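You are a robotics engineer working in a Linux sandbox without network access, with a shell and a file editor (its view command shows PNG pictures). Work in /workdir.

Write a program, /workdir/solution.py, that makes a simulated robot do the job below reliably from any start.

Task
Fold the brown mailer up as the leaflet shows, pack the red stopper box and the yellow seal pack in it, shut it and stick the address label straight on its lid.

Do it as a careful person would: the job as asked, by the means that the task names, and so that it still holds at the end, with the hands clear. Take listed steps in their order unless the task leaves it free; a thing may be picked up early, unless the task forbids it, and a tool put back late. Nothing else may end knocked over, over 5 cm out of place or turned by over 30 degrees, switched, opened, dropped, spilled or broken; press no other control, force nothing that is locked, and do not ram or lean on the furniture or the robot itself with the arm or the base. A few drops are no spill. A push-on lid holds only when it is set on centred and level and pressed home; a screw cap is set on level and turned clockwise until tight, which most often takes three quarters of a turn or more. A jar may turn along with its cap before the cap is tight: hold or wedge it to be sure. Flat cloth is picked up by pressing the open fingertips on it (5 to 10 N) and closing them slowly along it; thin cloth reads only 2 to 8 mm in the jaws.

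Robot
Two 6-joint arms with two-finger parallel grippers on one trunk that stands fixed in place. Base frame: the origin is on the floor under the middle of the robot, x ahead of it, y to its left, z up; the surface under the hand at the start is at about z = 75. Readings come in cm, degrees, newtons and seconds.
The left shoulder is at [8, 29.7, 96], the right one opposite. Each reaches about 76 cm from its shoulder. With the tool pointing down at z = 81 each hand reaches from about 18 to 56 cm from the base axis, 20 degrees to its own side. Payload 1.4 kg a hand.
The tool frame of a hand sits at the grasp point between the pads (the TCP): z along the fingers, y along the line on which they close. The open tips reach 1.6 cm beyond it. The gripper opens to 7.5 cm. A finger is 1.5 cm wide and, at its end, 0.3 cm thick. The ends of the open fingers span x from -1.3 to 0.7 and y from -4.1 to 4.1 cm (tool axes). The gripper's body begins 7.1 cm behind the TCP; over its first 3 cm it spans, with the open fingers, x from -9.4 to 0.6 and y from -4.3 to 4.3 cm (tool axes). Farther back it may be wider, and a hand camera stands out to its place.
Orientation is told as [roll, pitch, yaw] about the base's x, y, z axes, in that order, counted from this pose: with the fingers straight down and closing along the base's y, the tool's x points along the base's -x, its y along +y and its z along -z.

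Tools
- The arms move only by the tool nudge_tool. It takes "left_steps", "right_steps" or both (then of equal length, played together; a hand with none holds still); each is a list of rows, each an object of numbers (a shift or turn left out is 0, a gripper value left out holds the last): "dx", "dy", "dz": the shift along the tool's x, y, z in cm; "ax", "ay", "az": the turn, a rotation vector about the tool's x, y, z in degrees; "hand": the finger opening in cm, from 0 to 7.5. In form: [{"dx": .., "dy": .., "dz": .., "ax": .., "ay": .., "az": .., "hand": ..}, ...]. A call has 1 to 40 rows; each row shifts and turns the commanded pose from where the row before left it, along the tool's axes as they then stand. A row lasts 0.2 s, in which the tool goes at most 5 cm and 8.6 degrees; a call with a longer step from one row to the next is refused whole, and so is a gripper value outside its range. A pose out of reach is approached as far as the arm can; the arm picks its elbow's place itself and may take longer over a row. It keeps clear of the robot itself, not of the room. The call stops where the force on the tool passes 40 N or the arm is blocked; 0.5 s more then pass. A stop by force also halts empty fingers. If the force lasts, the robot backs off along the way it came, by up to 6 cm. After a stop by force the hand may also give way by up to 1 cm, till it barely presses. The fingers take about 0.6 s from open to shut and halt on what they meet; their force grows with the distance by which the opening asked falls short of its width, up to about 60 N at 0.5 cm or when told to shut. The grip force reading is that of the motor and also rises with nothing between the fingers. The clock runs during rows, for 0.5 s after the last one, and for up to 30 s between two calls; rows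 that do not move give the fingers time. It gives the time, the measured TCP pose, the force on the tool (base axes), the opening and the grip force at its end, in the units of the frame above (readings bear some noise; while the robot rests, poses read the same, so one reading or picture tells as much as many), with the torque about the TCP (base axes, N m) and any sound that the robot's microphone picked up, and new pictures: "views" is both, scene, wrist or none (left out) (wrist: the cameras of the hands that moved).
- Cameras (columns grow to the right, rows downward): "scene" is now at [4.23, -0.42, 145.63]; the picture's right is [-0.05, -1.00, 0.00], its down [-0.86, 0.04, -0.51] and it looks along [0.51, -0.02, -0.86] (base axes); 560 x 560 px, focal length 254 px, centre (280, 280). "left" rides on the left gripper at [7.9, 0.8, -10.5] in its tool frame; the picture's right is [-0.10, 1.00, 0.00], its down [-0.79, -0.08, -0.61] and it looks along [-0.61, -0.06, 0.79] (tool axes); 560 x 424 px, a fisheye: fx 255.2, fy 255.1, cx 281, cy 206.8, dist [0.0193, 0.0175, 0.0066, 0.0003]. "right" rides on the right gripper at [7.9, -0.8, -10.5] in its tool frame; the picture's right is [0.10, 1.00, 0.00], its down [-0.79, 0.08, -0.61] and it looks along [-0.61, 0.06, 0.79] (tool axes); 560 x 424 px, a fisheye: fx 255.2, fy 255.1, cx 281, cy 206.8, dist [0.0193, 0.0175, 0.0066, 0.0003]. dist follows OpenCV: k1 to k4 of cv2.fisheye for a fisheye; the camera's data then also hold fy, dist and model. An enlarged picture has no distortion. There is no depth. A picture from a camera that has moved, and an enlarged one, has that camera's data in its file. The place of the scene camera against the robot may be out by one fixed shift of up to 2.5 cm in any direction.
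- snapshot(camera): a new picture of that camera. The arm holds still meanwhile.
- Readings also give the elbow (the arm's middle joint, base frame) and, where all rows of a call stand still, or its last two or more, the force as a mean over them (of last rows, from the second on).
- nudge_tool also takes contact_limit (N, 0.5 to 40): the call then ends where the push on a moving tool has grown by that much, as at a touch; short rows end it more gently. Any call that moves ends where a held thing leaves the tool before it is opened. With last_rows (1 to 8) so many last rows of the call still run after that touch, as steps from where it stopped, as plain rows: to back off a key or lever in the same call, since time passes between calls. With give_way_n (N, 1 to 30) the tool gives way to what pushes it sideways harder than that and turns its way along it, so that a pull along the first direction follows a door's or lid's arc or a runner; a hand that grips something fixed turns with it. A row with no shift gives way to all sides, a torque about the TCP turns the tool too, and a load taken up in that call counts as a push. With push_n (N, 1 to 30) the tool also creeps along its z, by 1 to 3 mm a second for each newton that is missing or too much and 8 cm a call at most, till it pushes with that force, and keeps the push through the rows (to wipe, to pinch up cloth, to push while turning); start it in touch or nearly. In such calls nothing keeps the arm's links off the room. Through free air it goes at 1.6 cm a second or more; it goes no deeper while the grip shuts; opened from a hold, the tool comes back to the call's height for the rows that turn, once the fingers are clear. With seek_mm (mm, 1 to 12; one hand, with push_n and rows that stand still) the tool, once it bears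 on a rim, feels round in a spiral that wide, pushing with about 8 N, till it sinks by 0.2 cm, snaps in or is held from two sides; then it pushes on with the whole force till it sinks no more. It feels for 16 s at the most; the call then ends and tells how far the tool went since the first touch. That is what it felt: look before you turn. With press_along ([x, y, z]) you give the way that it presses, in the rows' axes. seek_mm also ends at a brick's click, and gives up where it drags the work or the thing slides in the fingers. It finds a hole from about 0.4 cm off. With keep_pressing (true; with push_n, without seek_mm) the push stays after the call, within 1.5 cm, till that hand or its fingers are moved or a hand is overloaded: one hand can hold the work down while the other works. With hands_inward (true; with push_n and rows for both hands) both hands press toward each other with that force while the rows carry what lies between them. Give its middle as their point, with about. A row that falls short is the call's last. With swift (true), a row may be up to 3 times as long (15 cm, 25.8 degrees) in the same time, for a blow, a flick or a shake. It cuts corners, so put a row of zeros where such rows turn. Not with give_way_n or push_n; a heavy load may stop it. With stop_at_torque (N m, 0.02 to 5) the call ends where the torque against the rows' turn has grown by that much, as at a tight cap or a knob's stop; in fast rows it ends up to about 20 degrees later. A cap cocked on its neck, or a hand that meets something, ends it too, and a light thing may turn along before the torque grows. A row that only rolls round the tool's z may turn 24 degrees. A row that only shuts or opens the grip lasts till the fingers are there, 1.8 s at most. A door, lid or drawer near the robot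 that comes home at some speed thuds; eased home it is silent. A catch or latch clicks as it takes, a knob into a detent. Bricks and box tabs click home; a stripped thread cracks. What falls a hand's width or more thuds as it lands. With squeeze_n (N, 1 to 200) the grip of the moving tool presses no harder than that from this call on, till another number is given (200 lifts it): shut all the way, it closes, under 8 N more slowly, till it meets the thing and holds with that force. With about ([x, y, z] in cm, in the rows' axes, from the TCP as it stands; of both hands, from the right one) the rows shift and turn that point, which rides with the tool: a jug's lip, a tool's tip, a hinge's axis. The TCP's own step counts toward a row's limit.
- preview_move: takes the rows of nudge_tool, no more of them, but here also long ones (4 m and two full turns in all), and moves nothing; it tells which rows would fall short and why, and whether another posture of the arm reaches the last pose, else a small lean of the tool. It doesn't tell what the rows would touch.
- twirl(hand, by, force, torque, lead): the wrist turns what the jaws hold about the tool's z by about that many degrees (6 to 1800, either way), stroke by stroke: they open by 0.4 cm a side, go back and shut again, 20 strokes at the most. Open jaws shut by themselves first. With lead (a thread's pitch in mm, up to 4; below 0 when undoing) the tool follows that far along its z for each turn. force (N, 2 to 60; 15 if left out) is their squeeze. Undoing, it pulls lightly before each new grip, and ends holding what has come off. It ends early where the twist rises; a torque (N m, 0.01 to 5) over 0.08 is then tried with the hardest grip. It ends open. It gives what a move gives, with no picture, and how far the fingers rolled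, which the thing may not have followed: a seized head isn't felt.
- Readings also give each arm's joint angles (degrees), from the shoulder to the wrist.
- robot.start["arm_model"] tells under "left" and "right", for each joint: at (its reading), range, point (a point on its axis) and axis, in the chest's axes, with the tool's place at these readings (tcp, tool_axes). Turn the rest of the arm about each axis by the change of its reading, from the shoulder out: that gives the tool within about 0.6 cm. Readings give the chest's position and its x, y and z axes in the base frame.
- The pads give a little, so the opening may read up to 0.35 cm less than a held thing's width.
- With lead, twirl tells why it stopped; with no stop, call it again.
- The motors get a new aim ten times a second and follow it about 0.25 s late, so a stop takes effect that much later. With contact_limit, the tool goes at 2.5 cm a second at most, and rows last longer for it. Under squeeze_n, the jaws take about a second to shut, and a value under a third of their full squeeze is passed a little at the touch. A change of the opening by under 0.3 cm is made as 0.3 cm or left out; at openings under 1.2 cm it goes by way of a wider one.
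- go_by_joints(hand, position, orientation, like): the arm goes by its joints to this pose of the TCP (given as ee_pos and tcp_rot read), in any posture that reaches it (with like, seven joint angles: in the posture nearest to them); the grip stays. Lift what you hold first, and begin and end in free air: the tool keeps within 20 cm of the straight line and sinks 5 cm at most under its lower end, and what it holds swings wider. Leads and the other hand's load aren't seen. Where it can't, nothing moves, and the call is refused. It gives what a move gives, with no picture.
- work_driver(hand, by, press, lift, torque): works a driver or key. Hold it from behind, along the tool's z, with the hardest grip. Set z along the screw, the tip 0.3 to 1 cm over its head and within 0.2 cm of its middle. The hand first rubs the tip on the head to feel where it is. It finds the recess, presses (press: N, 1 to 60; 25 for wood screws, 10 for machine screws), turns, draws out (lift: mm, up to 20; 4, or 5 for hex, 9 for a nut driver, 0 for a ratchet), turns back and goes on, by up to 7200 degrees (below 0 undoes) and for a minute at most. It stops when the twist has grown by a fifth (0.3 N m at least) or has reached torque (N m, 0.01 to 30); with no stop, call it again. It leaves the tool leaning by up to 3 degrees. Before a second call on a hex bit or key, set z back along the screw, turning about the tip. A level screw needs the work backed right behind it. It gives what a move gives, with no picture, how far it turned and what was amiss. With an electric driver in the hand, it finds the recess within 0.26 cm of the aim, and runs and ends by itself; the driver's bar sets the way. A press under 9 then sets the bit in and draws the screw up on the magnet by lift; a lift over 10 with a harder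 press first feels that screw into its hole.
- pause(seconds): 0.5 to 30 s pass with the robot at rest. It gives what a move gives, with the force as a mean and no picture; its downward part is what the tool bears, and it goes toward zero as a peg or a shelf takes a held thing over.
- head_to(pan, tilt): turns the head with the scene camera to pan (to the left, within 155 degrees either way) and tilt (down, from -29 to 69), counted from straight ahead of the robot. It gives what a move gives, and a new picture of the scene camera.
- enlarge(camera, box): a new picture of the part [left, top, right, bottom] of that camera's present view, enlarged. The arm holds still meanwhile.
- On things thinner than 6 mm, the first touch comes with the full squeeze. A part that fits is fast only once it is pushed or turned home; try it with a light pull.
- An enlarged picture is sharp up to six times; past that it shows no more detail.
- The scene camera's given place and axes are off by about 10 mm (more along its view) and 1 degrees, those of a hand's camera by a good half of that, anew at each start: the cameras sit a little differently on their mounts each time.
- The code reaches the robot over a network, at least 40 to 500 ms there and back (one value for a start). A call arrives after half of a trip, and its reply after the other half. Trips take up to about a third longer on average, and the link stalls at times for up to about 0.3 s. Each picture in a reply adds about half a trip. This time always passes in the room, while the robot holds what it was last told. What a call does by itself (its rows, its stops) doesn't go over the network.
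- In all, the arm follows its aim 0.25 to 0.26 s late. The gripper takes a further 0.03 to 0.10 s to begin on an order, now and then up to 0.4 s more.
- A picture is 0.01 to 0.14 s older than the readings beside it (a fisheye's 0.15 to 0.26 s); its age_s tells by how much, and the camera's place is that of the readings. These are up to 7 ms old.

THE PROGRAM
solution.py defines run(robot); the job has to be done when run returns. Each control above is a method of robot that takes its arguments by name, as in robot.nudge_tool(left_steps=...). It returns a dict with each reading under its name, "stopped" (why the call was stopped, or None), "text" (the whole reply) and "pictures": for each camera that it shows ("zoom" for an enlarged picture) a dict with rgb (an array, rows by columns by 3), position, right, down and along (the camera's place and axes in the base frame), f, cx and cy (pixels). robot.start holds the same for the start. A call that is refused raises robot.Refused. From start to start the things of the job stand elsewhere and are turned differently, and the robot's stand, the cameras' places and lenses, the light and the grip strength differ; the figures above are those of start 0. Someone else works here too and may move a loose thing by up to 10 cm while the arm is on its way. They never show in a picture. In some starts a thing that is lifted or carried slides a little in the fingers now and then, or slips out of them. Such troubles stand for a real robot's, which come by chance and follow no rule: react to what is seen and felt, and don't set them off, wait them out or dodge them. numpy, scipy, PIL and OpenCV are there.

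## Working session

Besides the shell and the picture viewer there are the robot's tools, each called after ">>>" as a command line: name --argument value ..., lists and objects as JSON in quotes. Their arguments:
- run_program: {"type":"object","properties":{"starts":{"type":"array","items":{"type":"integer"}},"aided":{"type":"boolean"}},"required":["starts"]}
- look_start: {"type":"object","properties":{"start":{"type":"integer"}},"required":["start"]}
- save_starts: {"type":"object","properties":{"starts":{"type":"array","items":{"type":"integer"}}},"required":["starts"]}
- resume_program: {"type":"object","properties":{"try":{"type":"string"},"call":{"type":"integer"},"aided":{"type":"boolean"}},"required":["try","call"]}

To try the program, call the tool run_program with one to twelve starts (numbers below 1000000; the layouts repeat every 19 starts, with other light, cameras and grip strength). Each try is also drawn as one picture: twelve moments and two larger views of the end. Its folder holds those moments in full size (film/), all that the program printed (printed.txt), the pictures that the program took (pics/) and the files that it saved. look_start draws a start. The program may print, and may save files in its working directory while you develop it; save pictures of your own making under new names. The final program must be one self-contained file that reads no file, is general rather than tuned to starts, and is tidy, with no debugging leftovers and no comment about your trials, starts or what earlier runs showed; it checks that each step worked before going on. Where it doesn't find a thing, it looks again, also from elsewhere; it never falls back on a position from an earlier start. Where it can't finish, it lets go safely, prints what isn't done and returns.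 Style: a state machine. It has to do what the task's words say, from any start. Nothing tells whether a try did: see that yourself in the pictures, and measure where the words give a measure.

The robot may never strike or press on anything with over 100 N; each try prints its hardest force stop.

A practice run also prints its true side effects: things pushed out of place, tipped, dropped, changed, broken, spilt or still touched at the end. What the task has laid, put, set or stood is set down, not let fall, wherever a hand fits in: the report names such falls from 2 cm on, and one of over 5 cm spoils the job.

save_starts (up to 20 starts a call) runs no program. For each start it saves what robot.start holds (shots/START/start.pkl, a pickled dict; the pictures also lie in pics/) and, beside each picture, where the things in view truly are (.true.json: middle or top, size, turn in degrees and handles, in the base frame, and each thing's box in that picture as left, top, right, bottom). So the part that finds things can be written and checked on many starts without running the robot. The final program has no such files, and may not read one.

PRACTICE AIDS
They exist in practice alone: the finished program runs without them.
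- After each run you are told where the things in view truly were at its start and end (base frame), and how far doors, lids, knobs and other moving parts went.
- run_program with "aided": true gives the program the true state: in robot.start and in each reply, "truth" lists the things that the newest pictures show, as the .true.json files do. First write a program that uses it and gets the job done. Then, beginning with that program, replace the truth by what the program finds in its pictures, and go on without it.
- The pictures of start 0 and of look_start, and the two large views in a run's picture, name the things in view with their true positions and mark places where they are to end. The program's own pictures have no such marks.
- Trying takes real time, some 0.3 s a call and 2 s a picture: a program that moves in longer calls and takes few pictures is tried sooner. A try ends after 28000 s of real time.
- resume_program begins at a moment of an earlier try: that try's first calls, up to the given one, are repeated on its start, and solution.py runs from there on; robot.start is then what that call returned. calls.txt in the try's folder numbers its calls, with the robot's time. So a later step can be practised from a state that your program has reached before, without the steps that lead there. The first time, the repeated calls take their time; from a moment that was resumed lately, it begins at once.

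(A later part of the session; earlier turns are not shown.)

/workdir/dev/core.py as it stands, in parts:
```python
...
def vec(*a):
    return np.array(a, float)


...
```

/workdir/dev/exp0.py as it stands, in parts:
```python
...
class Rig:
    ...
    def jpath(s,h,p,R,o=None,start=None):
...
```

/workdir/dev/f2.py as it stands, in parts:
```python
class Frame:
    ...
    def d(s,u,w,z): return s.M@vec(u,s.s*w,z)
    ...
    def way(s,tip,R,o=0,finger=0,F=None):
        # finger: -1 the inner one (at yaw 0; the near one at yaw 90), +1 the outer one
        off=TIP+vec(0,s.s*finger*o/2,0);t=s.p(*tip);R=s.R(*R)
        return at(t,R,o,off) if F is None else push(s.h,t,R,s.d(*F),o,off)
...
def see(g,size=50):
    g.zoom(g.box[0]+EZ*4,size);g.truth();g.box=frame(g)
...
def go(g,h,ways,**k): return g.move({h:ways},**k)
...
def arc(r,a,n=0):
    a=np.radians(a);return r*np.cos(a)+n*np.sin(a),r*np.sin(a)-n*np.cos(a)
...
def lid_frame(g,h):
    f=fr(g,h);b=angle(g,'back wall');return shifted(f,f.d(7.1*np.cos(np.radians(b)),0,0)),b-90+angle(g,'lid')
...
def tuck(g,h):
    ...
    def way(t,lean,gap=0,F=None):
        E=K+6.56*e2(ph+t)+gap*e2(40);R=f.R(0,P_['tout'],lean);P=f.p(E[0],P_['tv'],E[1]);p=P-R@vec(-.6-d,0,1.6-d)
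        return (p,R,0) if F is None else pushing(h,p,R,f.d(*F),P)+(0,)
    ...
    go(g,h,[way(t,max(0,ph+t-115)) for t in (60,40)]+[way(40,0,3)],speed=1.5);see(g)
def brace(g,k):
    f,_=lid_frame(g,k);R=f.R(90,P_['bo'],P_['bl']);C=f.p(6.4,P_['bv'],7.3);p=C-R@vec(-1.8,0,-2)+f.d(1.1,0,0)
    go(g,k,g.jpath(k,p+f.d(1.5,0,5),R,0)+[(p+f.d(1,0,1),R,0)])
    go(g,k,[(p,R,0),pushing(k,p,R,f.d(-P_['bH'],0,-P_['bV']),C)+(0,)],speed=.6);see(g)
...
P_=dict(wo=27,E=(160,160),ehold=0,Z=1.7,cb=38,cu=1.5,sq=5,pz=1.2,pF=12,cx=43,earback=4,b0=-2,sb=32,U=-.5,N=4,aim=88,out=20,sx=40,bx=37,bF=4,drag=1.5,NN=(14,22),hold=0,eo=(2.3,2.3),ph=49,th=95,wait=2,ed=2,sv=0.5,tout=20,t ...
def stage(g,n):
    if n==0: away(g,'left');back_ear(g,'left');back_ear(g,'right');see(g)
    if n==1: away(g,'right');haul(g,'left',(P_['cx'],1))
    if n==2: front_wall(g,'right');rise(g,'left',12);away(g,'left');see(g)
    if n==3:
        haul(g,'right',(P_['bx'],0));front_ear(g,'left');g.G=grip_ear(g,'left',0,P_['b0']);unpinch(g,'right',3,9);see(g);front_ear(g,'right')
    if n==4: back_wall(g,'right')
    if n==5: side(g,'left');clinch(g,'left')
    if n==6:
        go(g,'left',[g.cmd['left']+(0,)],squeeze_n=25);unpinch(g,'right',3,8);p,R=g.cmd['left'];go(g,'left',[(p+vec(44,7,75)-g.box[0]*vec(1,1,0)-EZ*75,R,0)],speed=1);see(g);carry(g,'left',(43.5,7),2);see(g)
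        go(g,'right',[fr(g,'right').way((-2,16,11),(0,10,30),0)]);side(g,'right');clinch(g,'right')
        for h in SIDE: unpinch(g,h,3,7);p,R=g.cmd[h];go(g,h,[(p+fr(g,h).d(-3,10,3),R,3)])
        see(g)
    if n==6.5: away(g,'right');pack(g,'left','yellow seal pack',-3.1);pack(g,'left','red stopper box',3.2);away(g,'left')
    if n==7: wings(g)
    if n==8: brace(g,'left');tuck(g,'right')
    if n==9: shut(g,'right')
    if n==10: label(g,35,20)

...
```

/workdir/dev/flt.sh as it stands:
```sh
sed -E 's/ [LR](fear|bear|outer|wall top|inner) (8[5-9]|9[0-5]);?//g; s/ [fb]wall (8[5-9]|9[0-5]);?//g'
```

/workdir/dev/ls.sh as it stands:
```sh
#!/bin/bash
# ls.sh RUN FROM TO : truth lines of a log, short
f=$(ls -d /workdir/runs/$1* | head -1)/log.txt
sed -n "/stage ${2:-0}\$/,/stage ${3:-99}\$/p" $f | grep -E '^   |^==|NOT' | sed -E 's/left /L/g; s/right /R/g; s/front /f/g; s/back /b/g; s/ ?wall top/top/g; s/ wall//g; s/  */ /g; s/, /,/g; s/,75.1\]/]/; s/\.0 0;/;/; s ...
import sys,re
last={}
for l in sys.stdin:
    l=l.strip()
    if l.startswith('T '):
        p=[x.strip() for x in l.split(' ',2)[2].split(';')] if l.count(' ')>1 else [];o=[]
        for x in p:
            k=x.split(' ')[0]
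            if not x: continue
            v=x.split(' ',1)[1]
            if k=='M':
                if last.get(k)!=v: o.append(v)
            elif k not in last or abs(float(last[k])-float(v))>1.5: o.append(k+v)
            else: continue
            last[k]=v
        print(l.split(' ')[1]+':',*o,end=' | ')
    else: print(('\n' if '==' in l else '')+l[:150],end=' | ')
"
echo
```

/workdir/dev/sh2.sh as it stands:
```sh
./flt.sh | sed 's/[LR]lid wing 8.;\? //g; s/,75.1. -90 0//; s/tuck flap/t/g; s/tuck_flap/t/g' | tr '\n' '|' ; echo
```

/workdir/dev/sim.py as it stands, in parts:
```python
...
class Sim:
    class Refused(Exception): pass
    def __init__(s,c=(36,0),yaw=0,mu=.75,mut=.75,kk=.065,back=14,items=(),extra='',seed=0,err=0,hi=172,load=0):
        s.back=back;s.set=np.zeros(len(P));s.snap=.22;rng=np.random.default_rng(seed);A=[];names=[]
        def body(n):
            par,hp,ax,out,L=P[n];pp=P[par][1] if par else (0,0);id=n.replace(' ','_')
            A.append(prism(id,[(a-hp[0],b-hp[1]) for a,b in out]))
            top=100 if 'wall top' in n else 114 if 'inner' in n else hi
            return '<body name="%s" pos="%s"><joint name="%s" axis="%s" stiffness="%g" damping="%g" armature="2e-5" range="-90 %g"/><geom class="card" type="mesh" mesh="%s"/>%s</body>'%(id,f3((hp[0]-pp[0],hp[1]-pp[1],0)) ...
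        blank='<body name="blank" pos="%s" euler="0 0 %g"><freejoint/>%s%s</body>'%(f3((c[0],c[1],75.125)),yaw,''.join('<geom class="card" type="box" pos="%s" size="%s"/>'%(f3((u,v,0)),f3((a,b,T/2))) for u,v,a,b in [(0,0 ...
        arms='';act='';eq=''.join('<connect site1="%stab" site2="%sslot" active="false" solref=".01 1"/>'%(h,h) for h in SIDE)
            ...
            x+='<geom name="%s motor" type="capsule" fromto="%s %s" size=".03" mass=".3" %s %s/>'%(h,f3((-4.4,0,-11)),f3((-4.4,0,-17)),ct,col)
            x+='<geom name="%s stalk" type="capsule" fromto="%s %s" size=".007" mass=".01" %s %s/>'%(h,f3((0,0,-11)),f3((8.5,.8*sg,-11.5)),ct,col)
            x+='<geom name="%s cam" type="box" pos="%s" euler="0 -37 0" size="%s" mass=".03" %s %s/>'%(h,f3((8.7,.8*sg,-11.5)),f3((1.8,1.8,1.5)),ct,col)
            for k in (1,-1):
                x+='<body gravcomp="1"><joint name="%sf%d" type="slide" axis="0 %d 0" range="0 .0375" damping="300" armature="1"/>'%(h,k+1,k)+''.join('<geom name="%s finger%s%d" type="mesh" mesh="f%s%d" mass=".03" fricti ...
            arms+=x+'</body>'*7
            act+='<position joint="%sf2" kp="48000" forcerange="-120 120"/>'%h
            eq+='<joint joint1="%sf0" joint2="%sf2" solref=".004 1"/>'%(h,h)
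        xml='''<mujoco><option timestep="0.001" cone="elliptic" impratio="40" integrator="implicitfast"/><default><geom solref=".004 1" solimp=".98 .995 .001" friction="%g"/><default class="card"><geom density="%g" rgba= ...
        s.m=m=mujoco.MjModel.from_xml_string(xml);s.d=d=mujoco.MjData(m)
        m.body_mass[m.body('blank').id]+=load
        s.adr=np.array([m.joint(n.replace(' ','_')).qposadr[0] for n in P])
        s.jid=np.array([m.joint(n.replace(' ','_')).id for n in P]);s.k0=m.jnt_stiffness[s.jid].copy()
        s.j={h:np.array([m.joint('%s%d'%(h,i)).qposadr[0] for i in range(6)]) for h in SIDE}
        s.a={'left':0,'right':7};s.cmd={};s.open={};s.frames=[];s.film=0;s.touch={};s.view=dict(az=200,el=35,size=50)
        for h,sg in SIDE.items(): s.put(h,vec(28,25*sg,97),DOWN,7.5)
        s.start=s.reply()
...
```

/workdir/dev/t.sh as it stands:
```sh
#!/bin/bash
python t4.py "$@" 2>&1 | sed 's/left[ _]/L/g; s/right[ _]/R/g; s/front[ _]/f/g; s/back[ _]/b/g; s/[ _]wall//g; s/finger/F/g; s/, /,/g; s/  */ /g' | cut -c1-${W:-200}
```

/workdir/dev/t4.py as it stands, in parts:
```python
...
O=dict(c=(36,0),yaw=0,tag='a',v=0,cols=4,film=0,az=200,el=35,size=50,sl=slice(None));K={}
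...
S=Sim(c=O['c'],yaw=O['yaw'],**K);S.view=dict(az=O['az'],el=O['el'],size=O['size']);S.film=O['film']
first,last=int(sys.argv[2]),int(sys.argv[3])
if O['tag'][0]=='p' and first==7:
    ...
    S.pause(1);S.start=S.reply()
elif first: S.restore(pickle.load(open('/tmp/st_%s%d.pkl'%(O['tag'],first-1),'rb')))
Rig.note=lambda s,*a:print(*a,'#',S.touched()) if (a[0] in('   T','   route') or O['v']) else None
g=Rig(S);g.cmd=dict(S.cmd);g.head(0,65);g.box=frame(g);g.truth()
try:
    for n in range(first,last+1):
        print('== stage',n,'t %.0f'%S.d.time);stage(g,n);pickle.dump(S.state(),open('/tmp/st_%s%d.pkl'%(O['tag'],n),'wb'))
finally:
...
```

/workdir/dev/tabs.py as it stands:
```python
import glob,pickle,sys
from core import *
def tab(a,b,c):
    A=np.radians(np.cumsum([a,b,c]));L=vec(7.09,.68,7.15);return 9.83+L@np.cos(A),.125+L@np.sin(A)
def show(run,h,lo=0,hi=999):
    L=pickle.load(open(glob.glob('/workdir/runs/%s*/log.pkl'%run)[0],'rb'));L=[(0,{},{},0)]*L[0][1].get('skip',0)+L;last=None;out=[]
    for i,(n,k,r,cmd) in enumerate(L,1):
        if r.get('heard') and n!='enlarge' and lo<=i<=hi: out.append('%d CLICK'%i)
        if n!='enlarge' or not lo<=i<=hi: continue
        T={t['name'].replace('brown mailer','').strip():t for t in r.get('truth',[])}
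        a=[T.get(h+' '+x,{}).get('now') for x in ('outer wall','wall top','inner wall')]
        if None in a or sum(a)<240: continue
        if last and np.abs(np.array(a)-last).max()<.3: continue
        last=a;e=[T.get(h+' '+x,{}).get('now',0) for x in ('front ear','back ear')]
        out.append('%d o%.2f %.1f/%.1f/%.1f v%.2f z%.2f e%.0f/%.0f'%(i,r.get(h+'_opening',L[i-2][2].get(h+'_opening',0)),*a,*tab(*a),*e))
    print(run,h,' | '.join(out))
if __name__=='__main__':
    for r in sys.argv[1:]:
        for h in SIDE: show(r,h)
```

>>> run_program --starts '[9,28,47,66]' --aided true

```text
start 9: the program ran to its end; ended at 268 s after 152 calls; force stops 3, the hardest at 42 N; side effects: sp mailer right inner is still touched; sp mailer left side is still touched; sp mailer left inner is still touched; picture: runs/028_start9/film.png
truly, at the start (base frame, cm): brown mailer middle [35.9, -0.1, 75.1], turned -85.0 degrees; red stopper box middle [49.5, 30.2, 76.4], turned 166.0 degrees; brown mailer inside top [36.3, 0.0, 75.3], turned -85.0 degrees; yellow seal pack middle [71.4, 25.8, 75.9], turned 138.0 degrees; address label middle [41.0, -39.5, 82.5], turned -91.0 degrees; brown mailer right front ear middle [27.5, -13.1, 75.1], turned to -0.0 degrees (shut 90.0, open 0.0); brown mailer right outer wall middle [37.1, -13.4, 75.1], turned to 0.0 degrees (shut 90.0, open 0.0); brown mailer front wall middle [26.2, -0.9, 75.1], turned to 0.0 degrees (shut 90.0, open 0.0); brown mailer right wall top middle [37.5, -17.3, 75.1], turned to 0.0 degrees (shut 90.0, open 0.0); brown mailer right inner wall middle [37.8, -21.1, 75.1], turned to 0.0 degrees (shut 90.0, open 0.0); brown mailer right back ear middle [46.5, -11.4, 75.1], turned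 to 0.0 degrees (shut 90.0, open 0.0); brown mailer back wall middle [45.5, 0.8, 75.1], turned to -0.0 degrees (shut 90.0, open 0.0); brown mailer left front ear middle [25.2, 11.3, 75.1], turned to -0.0 degrees (shut 90.0, open 0.0); brown mailer left outer wall middle [34.6, 13.3, 75.1], turned to 0.0 degrees (shut 90.0, open 0.0); brown mailer right lid wing middle [56.1, -9.6, 75.1], turned to 0.0 degrees (shut 90.0, open 0.0); brown mailer left back ear middle [44.3, 13.0, 75.1], turned to 0.0 degrees (shut 90.0, open 0.0)
truly, at the end (base frame, cm): brown mailer middle [44.9, 8.6, 75.6], turned -85.0 degrees; red stopper box middle [49.5, 30.2, 76.4], turned 166.0 degrees; brown mailer inside top [45.3, 8.6, 75.7], turned -85.0 degrees; yellow seal pack middle [71.4, 25.8, 75.9], turned 138.0 degrees; address label middle [41.0, -39.5, 82.5], turned -91.0 degrees; brown mailer left outer wall middle [44.0, 18.2, 79.5], turned to 90.3 degrees (shut 90.0, open 0.0); brown mailer left inner wall middle [44.1, 17.6, 79.5], turned to 91.7 degrees (shut 90.0, open 0.0); brown mailer right inner wall middle [45.9, -1.3, 86.5], turned to -5.9 degrees (shut 90.0, open 0.0); brown mailer left front ear middle [40.5, 17.6, 79.5], turned to 89.8 degrees (shut 90.0, open 0.0); brown mailer right wall top middle [45.9, -1.4, 82.6], turned to 8.4 degrees (shut 90.0, open 0.0); brown mailer left wall top middle [44.1, 17.7, 83.0], turned to 88.7 degrees (shut 90.0, open 0.0); brown mailer left back ear middle [47.4, 18.2, 79.3], turned to 89.8 degrees (shut 90.0, open 0.0); brown mailer right outer wall middle [45.8, -1.3, 78.8], turned to 90.4 degrees (shut 90.0, open 0.0); brown mailer right lid wing middle [52.5, -2.6, 88.2], turned to 0.3 degrees (shut 90.0, open 0.0);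 brown mailer right back ear middle [49.2, -0.6, 78.6], turned to 90.7 degrees (shut 90.0, open 0.0); brown mailer right front ear middle [42.3, -1.3, 78.7], turned to 90.1 degrees (shut 90.0, open 0.0)
truly, parts that move: brown mailer right front ear turns from 90 (shut) to 0 (open) degrees: -0 at the start, -66.4 to 158.6 on the way, 90.1 at the end; brown mailer right outer wall turns from 90 (shut) to 0 (open) degrees: 0 at the start, -0.2 to 90.4 on the way, 90.4 at the end; brown mailer front wall turns from 90 (shut) to 0 (open) degrees: 0 at the start, 0 to 158.6 on the way, 88 at the end; brown mailer right wall top turns from 90 (shut) to 0 (open) degrees: 0 at the start, 0 to 18.9 on the way, 8.4 at the end; brown mailer right inner wall turns from 90 (shut) to 0 (open) degrees: 0 at the start, -5.9 to 7.1 on the way, -5.9 at the end; brown mailer right back ear turns from 90 (shut) to 0 (open) degrees: 0 at the start, 0 to 172 on the way, 90.7 at the end; brown mailer back wall turns from 90 (shut) to 0 (open) degrees: -0 at the start, -1.6 to 89.6 on the way, 89.1 at the end; brown mailer left front ear turns from 90 (shut) to 0 (open) degrees: -0 at the start, -66.4 to 161 on the way, 89.8 at the end

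start 28: the program ran to its end; ended at 406 s after 229 calls; force stops 0; side effects: sp mailer lid is still touched; picture: runs/028_start28/film.png
truly, at the start (base frame, cm): brown mailer middle [35.9, -0.1, 75.1], turned -85.0 degrees; red stopper box middle [49.5, 30.2, 76.4], turned 166.0 degrees; brown mailer inside top [36.3, 0.0, 75.3], turned -85.0 degrees; yellow seal pack middle [71.4, 25.8, 75.9], turned 138.0 degrees; address label middle [41.0, -39.5, 82.5], turned -91.0 degrees; brown mailer right front ear middle [27.5, -13.1, 75.1], turned to -0.0 degrees (shut 90.0, open 0.0); brown mailer right outer wall middle [37.1, -13.4, 75.1], turned to 0.0 degrees (shut 90.0, open 0.0); brown mailer right wall top middle [37.5, -17.3, 75.1], turned to 0.0 degrees (shut 90.0, open 0.0); brown mailer right inner wall middle [37.8, -21.1, 75.1], turned to 0.0 degrees (shut 90.0, open 0.0); brown mailer front wall middle [26.2, -0.9, 75.1], turned to 0.0 degrees (shut 90.0, open 0.0); brown mailer right back ear middle [46.5, -11.4, 75.1], turned to 0.0 degrees (shut 90.0, open 0.0); brown mailer back wall middle [45.5, 0.8, 75.1], turned to -0.0 degrees (shut 90.0, open 0.0); brown mailer left front ear middle [25.2, 11.3, 75.1], turned to -0.0 degrees (shut 90.0, open 0.0); brown mailer right lid wing middle [56.1, -9.6, 75.1], turned to 0.0 degrees (shut 90.0, open 0.0); brown mailer left outer wall middle [34.6, 13.3, 75.1], turned to 0.0 degrees (shut 90.0, open 0.0); brown mailer lid middle [55.0, 1.7, 75.1], turned to -0.0 degrees (shut 90.0, open 0.0)
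truly, at the end (base frame, cm): brown mailer middle [43.0, 8.6, 75.1], turned -85.0 degrees; red stopper box middle [43.1, 12.2, 76.7], turned -176.0 degrees; brown mailer inside top [43.4, 8.6, 75.3], turned -85.0 degrees; yellow seal pack middle [43.3, 5.3, 76.2], turned -176.0 degrees; address label middle [41.0, -39.5, 82.5], turned -91.0 degrees; brown mailer back wall middle [49.1, 9.1, 78.7], turned to 90.8 degrees (shut 90.0, open 0.0); brown mailer tuck flap middle [42.9, 8.6, 96.1], turned to 2.4 degrees (shut 90.0, open 0.0); brown mailer left back ear middle [45.5, 18.4, 78.5], turned to 89.6 degrees (shut 90.0, open 0.0); brown mailer left inner wall middle [42.2, 17.7, 78.8], turned to 91.5 degrees (shut 90.0, open 0.0); brown mailer left outer wall middle [42.1, 18.4, 78.7], turned to 89.6 degrees (shut 90.0, open 0.0); brown mailer left wall top middle [42.1, 18.1, 82.3], turned to 87.9 degrees (shut 90.0, open 0.0); brown mailer lid middle [46.7, 8.9, 87.8], turned to 22.4 degrees (shut 90.0, open 0.0); brown mailer left lid wing middle [43.4, 17.7, 86.7], turned to 82.4 degrees (shut 90.0, open 0.0); brown mailer right lid wing middle [45.0, -0.3, 86.7], turned to 81.5 degrees (shut 90.0, open 0.0); brown mailer left front ear middle [38.7, 17.8, 78.6], turned to 89.5 degrees (shut 90.0, open 0.0); brown mailer right back ear middle [47.1, -0.6, 78.5], turned to 89.6 degrees (shut 90.0, open 0.0)
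truly, parts that move: brown mailer right front ear turns from 90 (shut) to 0 (open) degrees: -0 at the start, -63.8 to 158.8 on the way, 89.5 at the end; brown mailer right outer wall turns from 90 (shut) to 0 (open) degrees: 0 at the start, -0.4 to 90.3 on the way, 89.6 at the end; brown mailer right wall top turns from 90 (shut) to 0 (open) degrees: 0 at the start, 0 to 99.6 on the way, 88.8 at the end; brown mailer right inner wall turns from 90 (shut) to 0 (open) degrees: 0 at the start, 0 to 108.2 on the way, 90.6 at the end; brown mailer front wall turns from 90 (shut) to 0 (open) degrees: 0 at the start, 0 to 157.9 on the way, 89.4 at the end; brown mailer right back ear turns from 90 (shut) to 0 (open) degrees: 0 at the start, 0 to 172 on the way, 89.6 at the end; brown mailer back wall turns from 90 (shut) to 0 (open) degrees: -0 at the start, -1.2 to 91.1 on the way, 90.8 at the end; brown mailer left front ear turns from 90 (shut) to 0 (open) degrees: -0 at the start, -63.8 to 160.5 on the way, 89.5 at the end

start 47: the program ran to its end; ended at 406 s after 217 calls; force stops 0; side effects: none; picture: runs/028_start47/film.png
truly, at the start (base frame, cm): brown mailer middle [35.9, -0.1, 75.1], turned -85.0 degrees; red stopper box middle [49.5, 30.2, 76.4], turned 166.0 degrees; brown mailer inside top [36.3, 0.0, 75.3], turned -85.0 degrees; yellow seal pack middle [71.4, 25.8, 75.9], turned 138.0 degrees; address label middle [40.9, -39.5, 82.5], turned -91.0 degrees; brown mailer left inner wall middle [33.9, 21.0, 75.1], turned to 0.0 degrees (shut 90.0, open 0.0); brown mailer left wall top middle [34.3, 17.1, 75.1], turned to 0.0 degrees (shut 90.0, open 0.0); brown mailer right front ear middle [27.5, -13.2, 75.1], turned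 to -0.0 degrees (shut 90.0, open 0.0); brown mailer right outer wall middle [37.1, -13.4, 75.1], turned to 0.0 degrees (shut 90.0, open 0.0); brown mailer left outer wall middle [34.6, 13.3, 75.1], turned to 0.0 degrees (shut 90.0, open 0.0); brown mailer front wall middle [26.2, -1.0, 75.1], turned to 0.0 degrees (shut 90.0, open 0.0); brown mailer right wall top middle [37.5, -17.3, 75.1], turned to 0.0 degrees (shut 90.0, open 0.0); brown mailer left front ear middle [25.2, 11.3, 75.1], turned to -0.0 degrees (shut 90.0, open 0.0); brown mailer left back ear middle [44.3, 13.0, 75.1], turned to 0.0 degrees (shut 90.0, open 0.0); brown mailer right inner wall middle [37.8, -21.1, 75.1], turned to 0.0 degrees (shut 90.0, open 0.0); brown mailer right back ear middle [46.5, -11.4, 75.1], turned to 0.0 degrees (shut 90.0, open 0.0)
truly, at the end (base frame, cm): brown mailer middle [43.6, 7.8, 75.1], turned -81.0 degrees; red stopper box middle [49.5, 30.2, 76.4], turned 166.0 degrees; brown mailer inside top [44.0, 7.9, 75.3], turned -81.0 degrees; yellow seal pack middle [71.4, 25.8, 75.9], turned 138.0 degrees; address label middle [43.9, 6.7, 84.4], turned -78.0 degrees; brown mailer left wall top middle [42.1, 17.2, 82.3], turned to 83.1 degrees (shut 90.0, open 0.0); brown mailer left lid wing middle [41.7, 16.3, 81.6], turned to 88.8 degrees (shut 90.0, open 0.0); brown mailer left front ear middle [38.7, 16.6, 78.6], turned to 89.6 degrees (shut 90.0, open 0.0); brown mailer left outer wall middle [42.0, 17.5, 78.7], turned to 89.7 degrees (shut 90.0, open 0.0); brown mailer left inner wall middle [42.2, 16.8, 78.8], turned to 96.3 degrees (shut 90.0, open 0.0); brown mailer tuck flap middle [35.4, 6.4, 87.0], turned to 1.0 degrees (shut 90.0, open 0.0); brown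 mailer left back ear middle [45.4, 17.7, 78.5], turned to 89.6 degrees (shut 90.0, open 0.0); label feeder middle [45.0, -39.6, 78.7], turned -91.0 degrees; brown mailer lid middle [44.0, 7.8, 84.1], turned to 70.6 degrees (shut 90.0, open 0.0); brown mailer front wall middle [37.5, 6.8, 78.7], turned to 89.5 degrees (shut 90.0, open 0.0); brown mailer back wall middle [49.6, 8.8, 78.7], turned to 91.1 degrees (shut 90.0, open 0.0)
truly, parts that move: brown mailer left inner wall turns from 90 (shut) to 0 (open) degrees: 0 at the start, 0 to 108.5 on the way, 96.3 at the end; brown mailer left wall top turns from 90 (shut) to 0 (open) degrees: 0 at the start, 0 to 99.5 on the way, 83.1 at the end; brown mailer right front ear turns from 90 (shut) to 0 (open) degrees: -0 at the start, -68.6 to 158.4 on the way, 89.5 at the end; brown mailer right outer wall turns from 90 (shut) to 0 (open) degrees: 0 at the start, -0.3 to 90.3 on the way, 89.6 at the end; brown mailer left outer wall turns from 90 (shut) to 0 (open) degrees: 0 at the start, -0.7 to 90.3 on the way, 89.7 at the end; brown mailer front wall turns from 90 (shut) to 0 (open) degrees: 0 at the start, 0 to 159.2 on the way, 89.5 at the end; brown mailer right wall top turns from 90 (shut) to 0 (open) degrees: 0 at the start, 0 to 99.6 on the way, 86.3 at the end; brown mailer left front ear turns from 90 (shut) to 0 (open) degrees: -0 at the start, -68.6 to 160 on the way, 89.6 at the end

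start 66: the program ran to its end; ended at 92 s after 46 calls; force stops 1, the hardest at 48 N; side effects: sp mailer is still touched; sp mailer front is still touched; picture: runs/028_start66/film.png
truly, at the start (base frame, cm): brown mailer middle [35.9, -0.1, 75.1], turned -85.0 degrees; red stopper box middle [49.5, 30.2, 76.4], turned 166.0 degrees; brown mailer inside top [36.3, 0.0, 75.3], turned -85.0 degrees; yellow seal pack middle [71.4, 25.8, 75.9], turned 138.0 degrees; address label middle [41.0, -39.5, 82.5], turned -91.0 degrees; brown mailer right front ear middle [27.5, -13.1, 75.1], turned to -0.0 degrees (shut 90.0, open 0.0); brown mailer front wall middle [26.2, -0.9, 75.1], turned to 0.0 degrees (shut 90.0, open 0.0); brown mailer right outer wall middle [37.1, -13.4, 75.1], turned to 0.0 degrees (shut 90.0, open 0.0); brown mailer right wall top middle [37.5, -17.3, 75.1], turned to 0.0 degrees (shut 90.0, open 0.0); brown mailer right inner wall middle [37.8, -21.1, 75.1], turned to 0.0 degrees (shut 90.0, open 0.0); brown mailer left front ear middle [25.2, 11.3, 75.1], turned to -0.0 degrees (shut 90.0, open 0.0); brown mailer right back ear middle [46.5, -11.4, 75.1], turned to 0.0 degrees (shut 90.0, open 0.0); brown mailer back wall middle [45.5, 0.8, 75.1], turned to -0.0 degrees (shut 90.0, open 0.0); brown mailer left outer wall middle [34.6, 13.3, 75.1], turned to 0.0 degrees (shut 90.0, open 0.0); brown mailer left wall top middle [34.3, 17.2, 75.1], turned to 0.0 degrees (shut 90.0, open 0.0); brown mailer left back ear middle [44.3, 13.0, 75.1], turned to 0.0 degrees (shut 90.0, open 0.0)
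truly, at the end (base frame, cm): brown mailer middle [35.9, 0.0, 75.1], turned -85.0 degrees; red stopper box middle [49.5, 30.2, 76.4], turned 166.0 degrees; brown mailer inside top [36.3, 0.0, 75.3], turned -85.0 degrees; yellow seal pack middle [71.4, 25.8, 75.9], turned 138.0 degrees; address label middle [41.0, -39.5, 82.5], turned -91.0 degrees; brown mailer back wall middle [45.6, 0.9, 75.2], turned to -0.0 degrees (shut 90.0, open 0.0); brown mailer front wall middle [26.2, -0.9, 75.2], turned to 0.0 degrees (shut 90.0, open 0.0); brown mailer right front ear middle [27.5, -13.1, 75.2], turned to 0.1 degrees (shut 90.0, open 0.0); brown mailer right outer wall middle [37.1, -13.4, 75.2], turned to 0.1 degrees (shut 90.0, open 0.0); brown mailer left outer wall middle [34.6, 13.3, 75.2], turned to 0.0 degrees (shut 90.0, open 0.0); brown mailer left back ear middle [44.3, 13.0, 75.3], turned to 2.2 degrees (shut 90.0, open 0.0); brown mailer right wall top middle [37.5, -17.3, 75.2], turned to -0.0 degrees (shut 90.0, open 0.0); brown mailer left wall top middle [34.3, 17.2, 75.2], turned to -0.0 degrees (shut 90.0, open 0.0); brown mailer right back ear middle [46.3, -8.6, 77.9], turned to 90.4 degrees (shut 90.0, open 0.0); brown mailer left front ear middle [25.2, 11.3, 75.2], turned to 0.1 degrees (shut 90.0, open 0.0); brown mailer right inner wall middle [37.8, -21.1, 75.2], turned to -0.0 degrees (shut 90.0, open 0.0)
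truly, parts that move: brown mailer right front ear turns from 90 (shut) to 0 (open) degrees: -0 at the start, -0 to 0.1 on the way, 0.1 at the end; brown mailer front wall turns from 90 (shut) to 0 (open) degrees: 0 at the start, 0 to 0 on the way, 0 at the end; brown mailer right outer wall turns from 90 (shut) to 0 (open) degrees: 0 at the start, 0 to 0.1 on the way, 0.1 at the end; brown mailer right wall top turns from 90 (shut) to 0 (open) degrees: 0 at the start, 0 to 0 on the way, -0 at the end; brown mailer right inner wall turns from 90 (shut) to 0 (open) degrees: 0 at the start, 0 to 0 on the way, -0 at the end; brown mailer left front ear turns from 90 (shut) to 0 (open) degrees: -0 at the start, -0 to 0.1 on the way, 0.1 at the end; brown mailer right back ear turns from 90 (shut) to 0 (open) degrees: 0 at the start, 0 to 172 on the way, 90.4 at the end; brown mailer back wall turns from 90 (shut) to 0 (open) degrees: -0 at the start, -0 to -0 on the way, -0 at the end
```

```bash
cd /workdir/dev; echo "#### 9"; ./ls.sh 028_start9 5;  for r in 28 47; do echo "#### $r"; ./ls.sh 028_start$r 5; done; echo "### 66"; ./ls.sh 028_start66 0;  python tabs.py 028_start9 028_start28 028_start47 | cut -c1-500
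```

```text
#### 9

== stage 5 | 93: [38.8,1.3,75.3] -95.0 1 Rbear88 Linner6 Rfear83 Router2 Ltop7 bwall89 Louter11 fwall87 | 95: [38.7,0.0,75.4] -93.0 1 Rbear93 Louter89 Ltop94 Linner53 Lfear89 Lbear90 | !! STOPPED 96 stopped in row 2 (Lhand): the held thing Lthe tool; the comman [] | 99: [39.5,-0.4,75.2] -96.0 1 Rbear91 Linner110 Ltop70 | 101: Linner108 Ltop72 | !! 102 heard click,click | 103: [39.6,-0.3,75.2] -97 Linner100 Ltop80 | 105: Linner90 Rbear89 Ltop89 | 107: | 
== stage 6 | 111: [43.2,7.1,75.4] -102.0 1 Linner92 Lwing9 | 113: [43.5,7.1,75.3] -89.0 1 | 119: [43.6,7.4,75.5] -88.0 1 Rinner7 Rtop8 Router16 | 121: [43.7,8.0,75.4] -88.0 2 Rinner5 Router90 Rfear90 | 124: [44.3,8.3,75.5] -86.0 2 Rinner-6 Rtop11 Rbear91 | 126: [44.3,8.4,75.5] -86.0 2 | !! STOPPED 127 stopped in row 17 (Rhand): the force on the tool passed its limit [] | 128: [44.5,8.4,75.5] -86.0 2 Rinner1 Rtop9 Router86 | 130: Router88 | 132: Rinner-1 | 134: | !! STOPPED 135 stopped in row 24 (Rhand): the force on the tool passed its limit [] | 136: [44.6,8.5,75.5] -86.0 2 Rinner2 Router86 | 138: Router89 | 140: [44.7,8.5,75.5] -86.0 2 Rinner-1 Rtop7 | 142: | !! STOPPED 143 stopped in row 24 (Rhand): the force on the tool passed its limit [] | 144: [44.7,8.6,75.5] -86.0 2 Rinner3 Rtop10 Router85 | 146: [44.8,8.6,75.5] -85.0 2 Rtop8 Router90 | 148: Rinner-1 | 150: Rinner1 Router85 | 152: [44.9,8.6,75.6] -85.0 2 Rinner-6 Router90 | 
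#### 28

== stage 5 | 93: [39.0,1.4,75.3] -94.0 1 Rbear90 Linner6 Rfear83 Router1 Ltop7 bwall88 Louter12 fwall86 | 95: [38.1,0.3] -88 Rbear96 Ltop98 Linner18 Louter90 Lfear90 Lbear90 | 98: [38.2,0.2,75.2] -89 Linner108 Ltop72 | 100: Ltop74 | 102: [38.1,0.2] -89 Linner102 Ltop78 | !! 103 heard click,click | 104: Linner96 Ltop84 | 106: Linner88 Ltop91 | 108: [38.1,0.1,75.2] -88 | 
== stage 6 | 112: [42.9,6.9,75.3] -94.0 1 Linner91 Ltop89 fwall88 Rbear90 | 114: [43.6,7.3,75.3] -89.0 1 Lwing1 | 120: [43.5,7.8,75.3] -88.0 1 Rinner6 Rtop6 Router12 | 122: [43.7,8.3,75.3] -88.0 1 Rinner11 Rtop99 Rfear90 Router90 | 125: [43.9,8.5,75.4] -87.0 1 Rinner108 Rtop72 | 127: | !! 128 heard click,click | 129: Rinner100 Rtop80 | 131: Rinner92 Rtop88 | 133: [43.9,8.4,75.4] -87.0 1 Rinner90 | 138: [43.9,8.3] -87 | 
== stage 6.5 | item [71.4,25.8,75.9] 138.0 0 | item [71.4,25.8,75.9] 138.0 0 | route 4 0 0.5 | item [71.6,25.9,75.9] 136.0 0 | item [71.0,25.9,79.6] 137.0 2 | route 4 0 0.1 | item [58.0,32.0,75.9] 177.0 0 | route 4 0 0.1 | item [57.9,32.0,75.9] 177.0 0 | item [57.4,32.0,80.5] 177.0 1 | 166: t1 | item [44.4,5.9,76.4] -177.0 2 | item [44.4,5.9,76.2] -177.0 0 | 176: | item [47.4,30.3,76.4] 163.0 0 | item [47.4,30.2,76.4] 163.0 0 | item [47.0,30.2,81.0] 163.0 1 | 190: [43.9,8.4] -87 Lwing-1 | item [44.4,12.1,76.9] -177.0 1 | item [44.3,12.3,76.7] -178.0 0 | 201: [43.7,8.8] -88 | 
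== stage 7 | 206: [44.2,8.8,75.2] -88 Rwing20 Lwing15 | 208: [44.0,8.9,75.2] -90 Rwing92 Lwing92 lid-1 t-13 | 210: [43.9,8.7,75.2] -89 | 213: [43.9,8.7] -89 Rwing81 Lwing82 | 215: | 
== stage 8 | route 4 0 0.9 | 218: [43.3,8.6] -87 bwall91 lid22 | NOT REACHABLE R[ 39.21933918 7.52176509 101.66699364] [40. 58. 14. 96. 74. 39.] | route 3 0 0.4 | !! STOPPED 219 None ['row 37 (row 37: joint 4 at its end (1 is at the shoulder); short by 0.5 cm and 4.0 degrees)'] | !! STOPPED 220 None ['row 5 (row 5: joint 4 at its end (1 is at the shoulder); short by 0.6 cm and 1.0 degrees)'] | 221: [43.1,8.6] -86 | 223: [43.1,8.6,75.2] -86 t9 | 225: t16 | 227: [43.1,8.6] -85 t2 | 
== stage 9 | NOT REACHABLE R[ 50.18814145 8.03944995 100.34072775] [ 38. 62. 14. 90. 69. -54.] | route 3 0 0.2 | !! STOPPED 228 None ['row 18 (row 18: joint 4 at its end (1 is at the shoulder); short by 2.5 cm and 1.0 degrees)'] | !! STOPPED 229 None ['row 1 (row 1: joint 4 at its end (1 is at the shoulder); short by 0.5 cm and 0.0 degrees)'] | 
#### 47

== stage 5 | 93: [38.9,1.6,75.3] -95.0 1 Rbear89 Linner6 Rfear83 Router1 Ltop7 Rwing1 bwall88 Louter10 fwall87 | 95: [38.2,0.8] -91 Rbear94 Linner17 Ltop99 Louter90 Lfear90 Lbear90 | 98: [38.2,0.6,75.2] -91 Linner108 Ltop72 | 100: | !! 101 heard click,click | 102: [38.2,0.6] -91 Linner99 Ltop81 | 104: Linner96 Ltop83 | 106: [38.1,0.5,75.2] -90 | 
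== stage 6 | 110: [42.9,7.1,75.4] -96.0 1 Rbear91 | 112: [43.7,7.3,75.4] -89.0 1 Lwing1 | 118: [43.8,7.6,75.3] -88.0 1 Linner98 Rinner6 Rtop7 Router13 | 120: [43.9,8.2,75.3] -88.0 1 Rtop99 Rinner10 Rfear90 Router90 | 123: [44.2,8.3,75.4] -87.0 1 Rinner106 Rtop74 | 125: | !! 126 heard click,click | 127: [44.1,8.3,75.4] -87.0 1 Rinner100 Rtop80 | 129: Rinner94 Rtop85 | 131: [44.2,8.3,75.4] -87.0 1 | 136: [44.2,8.3] -87 | 
== stage 7 | 140: [44.9,8.2,75.2] -87 Rwing20 Lwing15 lid1 | 142: [44.7,8.1,75.3] -87.0 1 Rwing95 Lwing89 lid-1 t-12 | 144: [44.8,7.8] -88 | 147: [44.9,7.8] -88 Rwing86 Lwing86 fwall89 | 149: | 
== stage 8 | route 3 0 1.0 | 153: [44.2,7.7] -86 bwall91 lid29 | NOT REACHABLE R[ 37.79075541 6.38652219 100.72546218] [40. 58. 14. 96. 74. 38.] | route 3 0 0.6 | !! STOPPED 154 None ['row 36 (row 36: joint 4 at its end (1 is at the shoulder); short by 0.6 cm and 4.0 degrees)'] | 156: [44.0,7.7,75.2] -85 t7 lid41 Lwing88 | 158: [44.5,7.6,75.2] -82 t9 lid55 | 160: [45.1,7.5,75.2] -80 lid62 | 162: [44.4,7.9] -84 t2 lid41 | 
== stage 9 | NOT REACHABLE R[46.38090493 8.43379592 98.5989535 ] [ 41. 62. 14. 89. 70. -52.] | route 3 0 0.1 | !! STOPPED 163 None ['row 18 (row 18: joint 4 at its end (1 is at the shoulder); short by 2.4 cm and 3.0 degrees)'] | !! STOPPED 164 None ['row 3 (row 3: joint 4 at its end (1 is at the shoulder); short by 0.6 cm and 1.0 degrees)'] | 165: [44.3,7.9] -83 Rwing88 | 167: [44.3,8.0] -82 lid56 | 169: [44.2,8.0,75.5] -82.0 3 lid53 | 171: [44.0,8.0,75.9] -81.0 7 lid88 | 173: [43.9,7.9] -81 lid79 | 176: lid88 Linner96 | 178: | 181: [43.8,7.9] -81 lid71 | 185: | 
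== stage 10 | item [40.9,-39.5,82.5] -91.0 0 | label [([40.9,-39.5,82.5],-91.0,0),([45.0,-39.6,78.7],-91.0,0)] | label [([41.0,-39.5,83.1],-91.0,0),([45.0,-39.6,78.7],-91.0,0)] | label [([38.6,-39.4,89.0],-86.0,27),([45.0,-39.6,78.7],-91.0,0)] | 198: | label [([44.0,6.9,87.2],-76.0,38)] | label [([44.1,6.9,85.6],-78.0,34)] | label [([44.1,6.8,84.4],-78.0,20)] | label [([43.9,6.7,83.9],-78.0,13)] | label [([43.6,6.6,82.9],-78.0,8)] | 212: [43.7,7.8] -81 lid87 | label [([43.9,6.7,84.4],-78.0,18),([45.0,-39.6,78.7],-91.0,0)] | 217: [43.6,7.8] -81 lid71 | 
### 66

== stage 0 | 9: [35.9,-0.1,75.2] -85 Lbear2 | 11: | 14: | 21: [35.9,0.0,75.2] -85 Rbear14 | 23: Rbear172 | 26: Rbear90 | 27: | 
== stage 1 | 31: | 33: | 
== stage 2 | !! STOPPED 34 stopped in row 18 (Rhand): the arm was blocked (arm near the robo [] | 36: | !! STOPPED 37 None ["row 2 (row 2: the arm would meet the robot's body; short by 0.8 cm and 2.0 degrees)"] | 40: | 43: [35.9,0.0] -85 | !! STOPPED 44 None ["row 2 (row 2: the arm would meet the robot's body; short by 0.9 cm and 3.0 degrees)"] | 45: | !! STOPPED 46 stopped in row 21 (Rhand): the force on the tool passed its limit [] | 
028_start9 left 99 o0.86 90.3/70.4/109.7 v9.20 z0.29 e90/90 | 101 o0.96 89.9/71.6/108.5 v9.20 z0.28 e90/90 | 102 CLICK | 103 o1.02 90.3/80.3/100.0 v9.20 z0.18 e90/90 | 105 o2.18 89.6/88.9/90.5 v9.07 z0.08 e90/90 | 107 o2.22 89.6/89.3/90.1 v9.07 z0.08 e90/90 | 111 o0.88 90.0/88.7/91.8 v9.21 z0.08 e90/90
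028_start9 right 102 CLICK
028_start28 left 98 o0.88 90.3/72.4/107.8 v9.21 z0.27 e90/90 | 100 o0.94 89.9/73.5/106.7 v9.20 z0.26 e90/90 | 102 o0.96 89.8/78.0/102.2 v9.19 z0.21 e90/90 | 103 CLICK | 104 o1.00 89.7/84.4/95.9 v9.19 z0.13 e90/90 | 106 o2.16 89.6/91.4/88.0 v9.07 z0.05 e90/90 | 108 o2.18 89.6/90.0/89.4 v9.07 z0.07 e90/90 | 112 o0.88 90.2/89.4/91.0 v9.20 z0.07 e90/90 | 125 o0.90 90.3/89.0/91.4 v9.20 z0.07 e90/90 | 128 CLICK | 138 o2.98 89.6/88.0/91.4 v9.08 z0.09 e90/0
028_start28 right 103 CLICK | 125 o0.84 90.1/72.0/108.2 v9.21 z0.27 e90/90 | 127 o0.90 89.9/72.3/107.8 v9.19 z0.27 e90/90 | 128 CLICK | 129 o0.92 90.2/80.1/100.2 v9.20 z0.18 e90/90 | 131 o2.20 89.6/87.7/91.7 v9.08 z0.10 e90/90 | 133 o2.22 89.6/88.9/90.5 v9.07 z0.08 e90/90
028_start47 left 98 o0.90 90.3/71.6/108.5 v9.20 z0.28 e90/90 | 100 o0.98 89.9/73.3/106.9 v9.20 z0.26 e90/90 | 101 CLICK | 102 o1.04 89.8/81.4/98.9 v9.20 z0.17 e90/90 | 104 o2.21 89.6/82.8/96.5 v9.07 z0.16 e90/90 | 110 o0.90 90.0/83.0/97.4 v9.20 z0.15 e90/90 | 126 CLICK | 127 o0.90 90.3/82.5/97.8 v9.19 z0.15 e90/90 | 136 o3.00 89.6/82.5/96.9 v9.08 z0.16 e90/90 | 173 o0.00 89.7/82.7/96.6 v9.07 z0.16 e90/90 | 211 o0.00 89.7/83.1/96.3 v9.08 z0.15 e0/90
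028_start47 right 101 CLICK | 123 o0.84 90.0/74.0/106.2 v9.20 z0.25 e90/90 | 126 CLICK | 127 o0.92 90.2/80.2/100.1 v9.20 z0.18 e90/90 | 129 o2.24 90.2/85.4/94.0 v9.08 z0.12 e90/90 | 131 o2.24 89.6/86.3/93.1 v9.08 z0.11 e90/90
```

```bash
cd /workdir/dev
python - <<'E'
s=open('sim.py').read()
s=s.replace("hi=172,load=0):","hi=172,load=0,muc=.4):").replace('size="1 1 .1" rgba=".6 .6 .62 1"/>','size="1 1 .1" priority="1" friction="%g" rgba=".6 .6 .62 1"/>').replace("%(mut,160,''.join(A),blank,","%(muc,160,''.join(A),mut,blank,")
open('sim.py','w').write(s)
s=open('f2.py').read()
s=s.replace("def brace(g,k):","""def lower_lid(g,k):
    f,ph=lid_frame(g,k);R=(90,P_['bo'],0)
    def on(a,r,F=(0,0,0),gap=0): u,z=arc(r,90-a,-.3-gap);return f.way((6.25-u,2,7.2+z),R,0,F=F)
    go(g,k,g.jpath(k,*on(ph,11,gap=4))+[on(ph,11,gap=1.5)])
    for A in P_['LA']:
        go(g,k,[on(a,np.interp(a,(20,68),(11,7.5)),np.interp(a,(20,50),(0,1))*vec(-1,0,-5)) for a in np.linspace(ph,A,5)],speed=.8);see(g)
        go(g,k,[on(40,9,gap=1)],speed=1);see(g)
def brace(g,k):""")
s=s.replace("if n==8: brace(g,'left');tuck(g,'right')","if n==8: lower_lid(g,'left');brace(g,'left')\n    if n==8.5: tuck(g,'right')").replace("ed=2,","ed=2,LA=(68,),")
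open('f2.py','w').write(s)
s=open('t4.py').read()
s=s.replace("first,last=int(sys.argv[2]),int(sys.argv[3])","first,last=eval(sys.argv[2]),eval(sys.argv[3]);ST=[0,1,2,3,4,5,6,7,8,8.5,9]").replace("%s%d.pkl'%(O['tag'],first-1)","%s%s.pkl'%(O['tag'],ST[ST.index(first)-1])").replace("range(first,last+1)","[n for n in ST if first<=n<=last]").replace("%s%d.pkl'%(O['tag'],n)","%s%s.pkl'%(O['tag'],n)")
open('t4.py','w').write(s)
E
for m in .3 .45; do W=300 ./t.sh f2.py 7 8 tag=p c='(43,7)' yaw=0 load=.1 az=90 el=0 size=36 cols=6 muc=$m LA='(62,88)'| bash sh2.sh; done
```

```text
 T 1 M [43.0,7.0; # |== stage 7 t 1| T 5 M [43.1,6.9; lid 1; Llid wing 19; Rlid wing 20 # RFa|Rlid_wing 51,LFa|Llid_wing 23| T 7 M [43.3,6.9; t -4; Llid wing 94; Rlid wing 95 # LFa|Llid_wing 38,RFa|Rlid_wing 37,LFb|t 2,RFb|t 1| T 9 M [43.5,7.0; lid 49; t -6; Llid wing 94; Rlid wing 94 # LFb|t 2,RFb|t 2,LFa|Llid_wing 42,RFa|Rlid_wing 41| T 12 M [43.5,7.0; lid 21; Llid wing 47; Rlid wing 47 # LFb|t 2,LFa|Llid_wing 19,RFa|Rlid_wing 18| T 14 M [43.5,7.0; lid 21; Llid wing 47; Rlid wing 47 # |== stage 8 t 23| route 3 0 0.9 # | T 17 M [43.5,7.0; lid 38; Llid wing 24; Rlid wing 24 # LFa|lid 8,Lbody|t 4| T 19 M [43.4,7.0,75.8] -90 6; lid 24; t 1; Llid wing 45; Rlid wing 45 # LFa|lid 7,Lbody|t 0| T 21 M [43.5,7.0; lid 43; Llid wing 19; Rlid wing 19 # Lbody|t 4,LFa|lid 10| T 23 M [43.0,7.1,75.7] -89 5; lid 24; t 1; Llid wing 46; Rlid wing 47 # LFa|lid 11,Lbody|t 1| T 26 M [41.4,7.1,75.1] -81 0; lid 24; Llid wing 46; Rlid wing 46 # Lbody|t 1,Lbody|lid 5|
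 T 1 M [43.0,7.0; # |== stage 7 t 1| T 5 M [43.4,7.0; Llid wing 19; Rlid wing 20 # LFa|Llid_wing 27,RFa|Rlid_wing 37| T 7 M [43.3,6.9; t -4; Llid wing 94; Rlid wing 95 # LFa|Llid_wing 36,RFa|Rlid_wing 37,LFb|t 2| T 9 M [43.5,7.0; lid 49; t -6; Llid wing 94; Rlid wing 95 # LFb|t 2,RFb|t 2,LFa|Llid_wing 44,RFa|Rlid_wing 43| T 12 M [43.5,7.0; lid 21; Llid wing 47; Rlid wing 47 # LFb|t 2,LFa|Llid_wing 18,RFa|Rlid_wing 28| T 14 M [43.5,7.0; lid 21; Llid wing 47; Rlid wing 47 # |== stage 8 t 23| route 3 0 0.4 # | T 17 M [43.5,7.0; lid 28; t 5; Llid wing 41; Rlid wing 41 # LFa|lid 9,Lbody|t 15| T 19 M [43.5,7.0; lid 27; Llid wing 40; Rlid wing 40 # LFa|lid 8,Lbody|t 15| T 21 M [43.4,6.9,75.1] -89 0; lid 40; t 3; Llid wing 22; Rlid wing 22 # LFa|lid 15,Lbody|t 24,Lbody|lid 2| T 23 M [42.3,6.6,75.4] -89 2; lid 24; t 4; Llid wing 47; Rlid wing 47 # Lbody|lid 1,LFa|lid 10,Lbody|t 1| T 26 M [41.2,6.5,75.1] -85 0; lid 25; t 3; Llid wing 46; Rlid wing 46 # Lbody|t 1,Lbody|lid 8|
```

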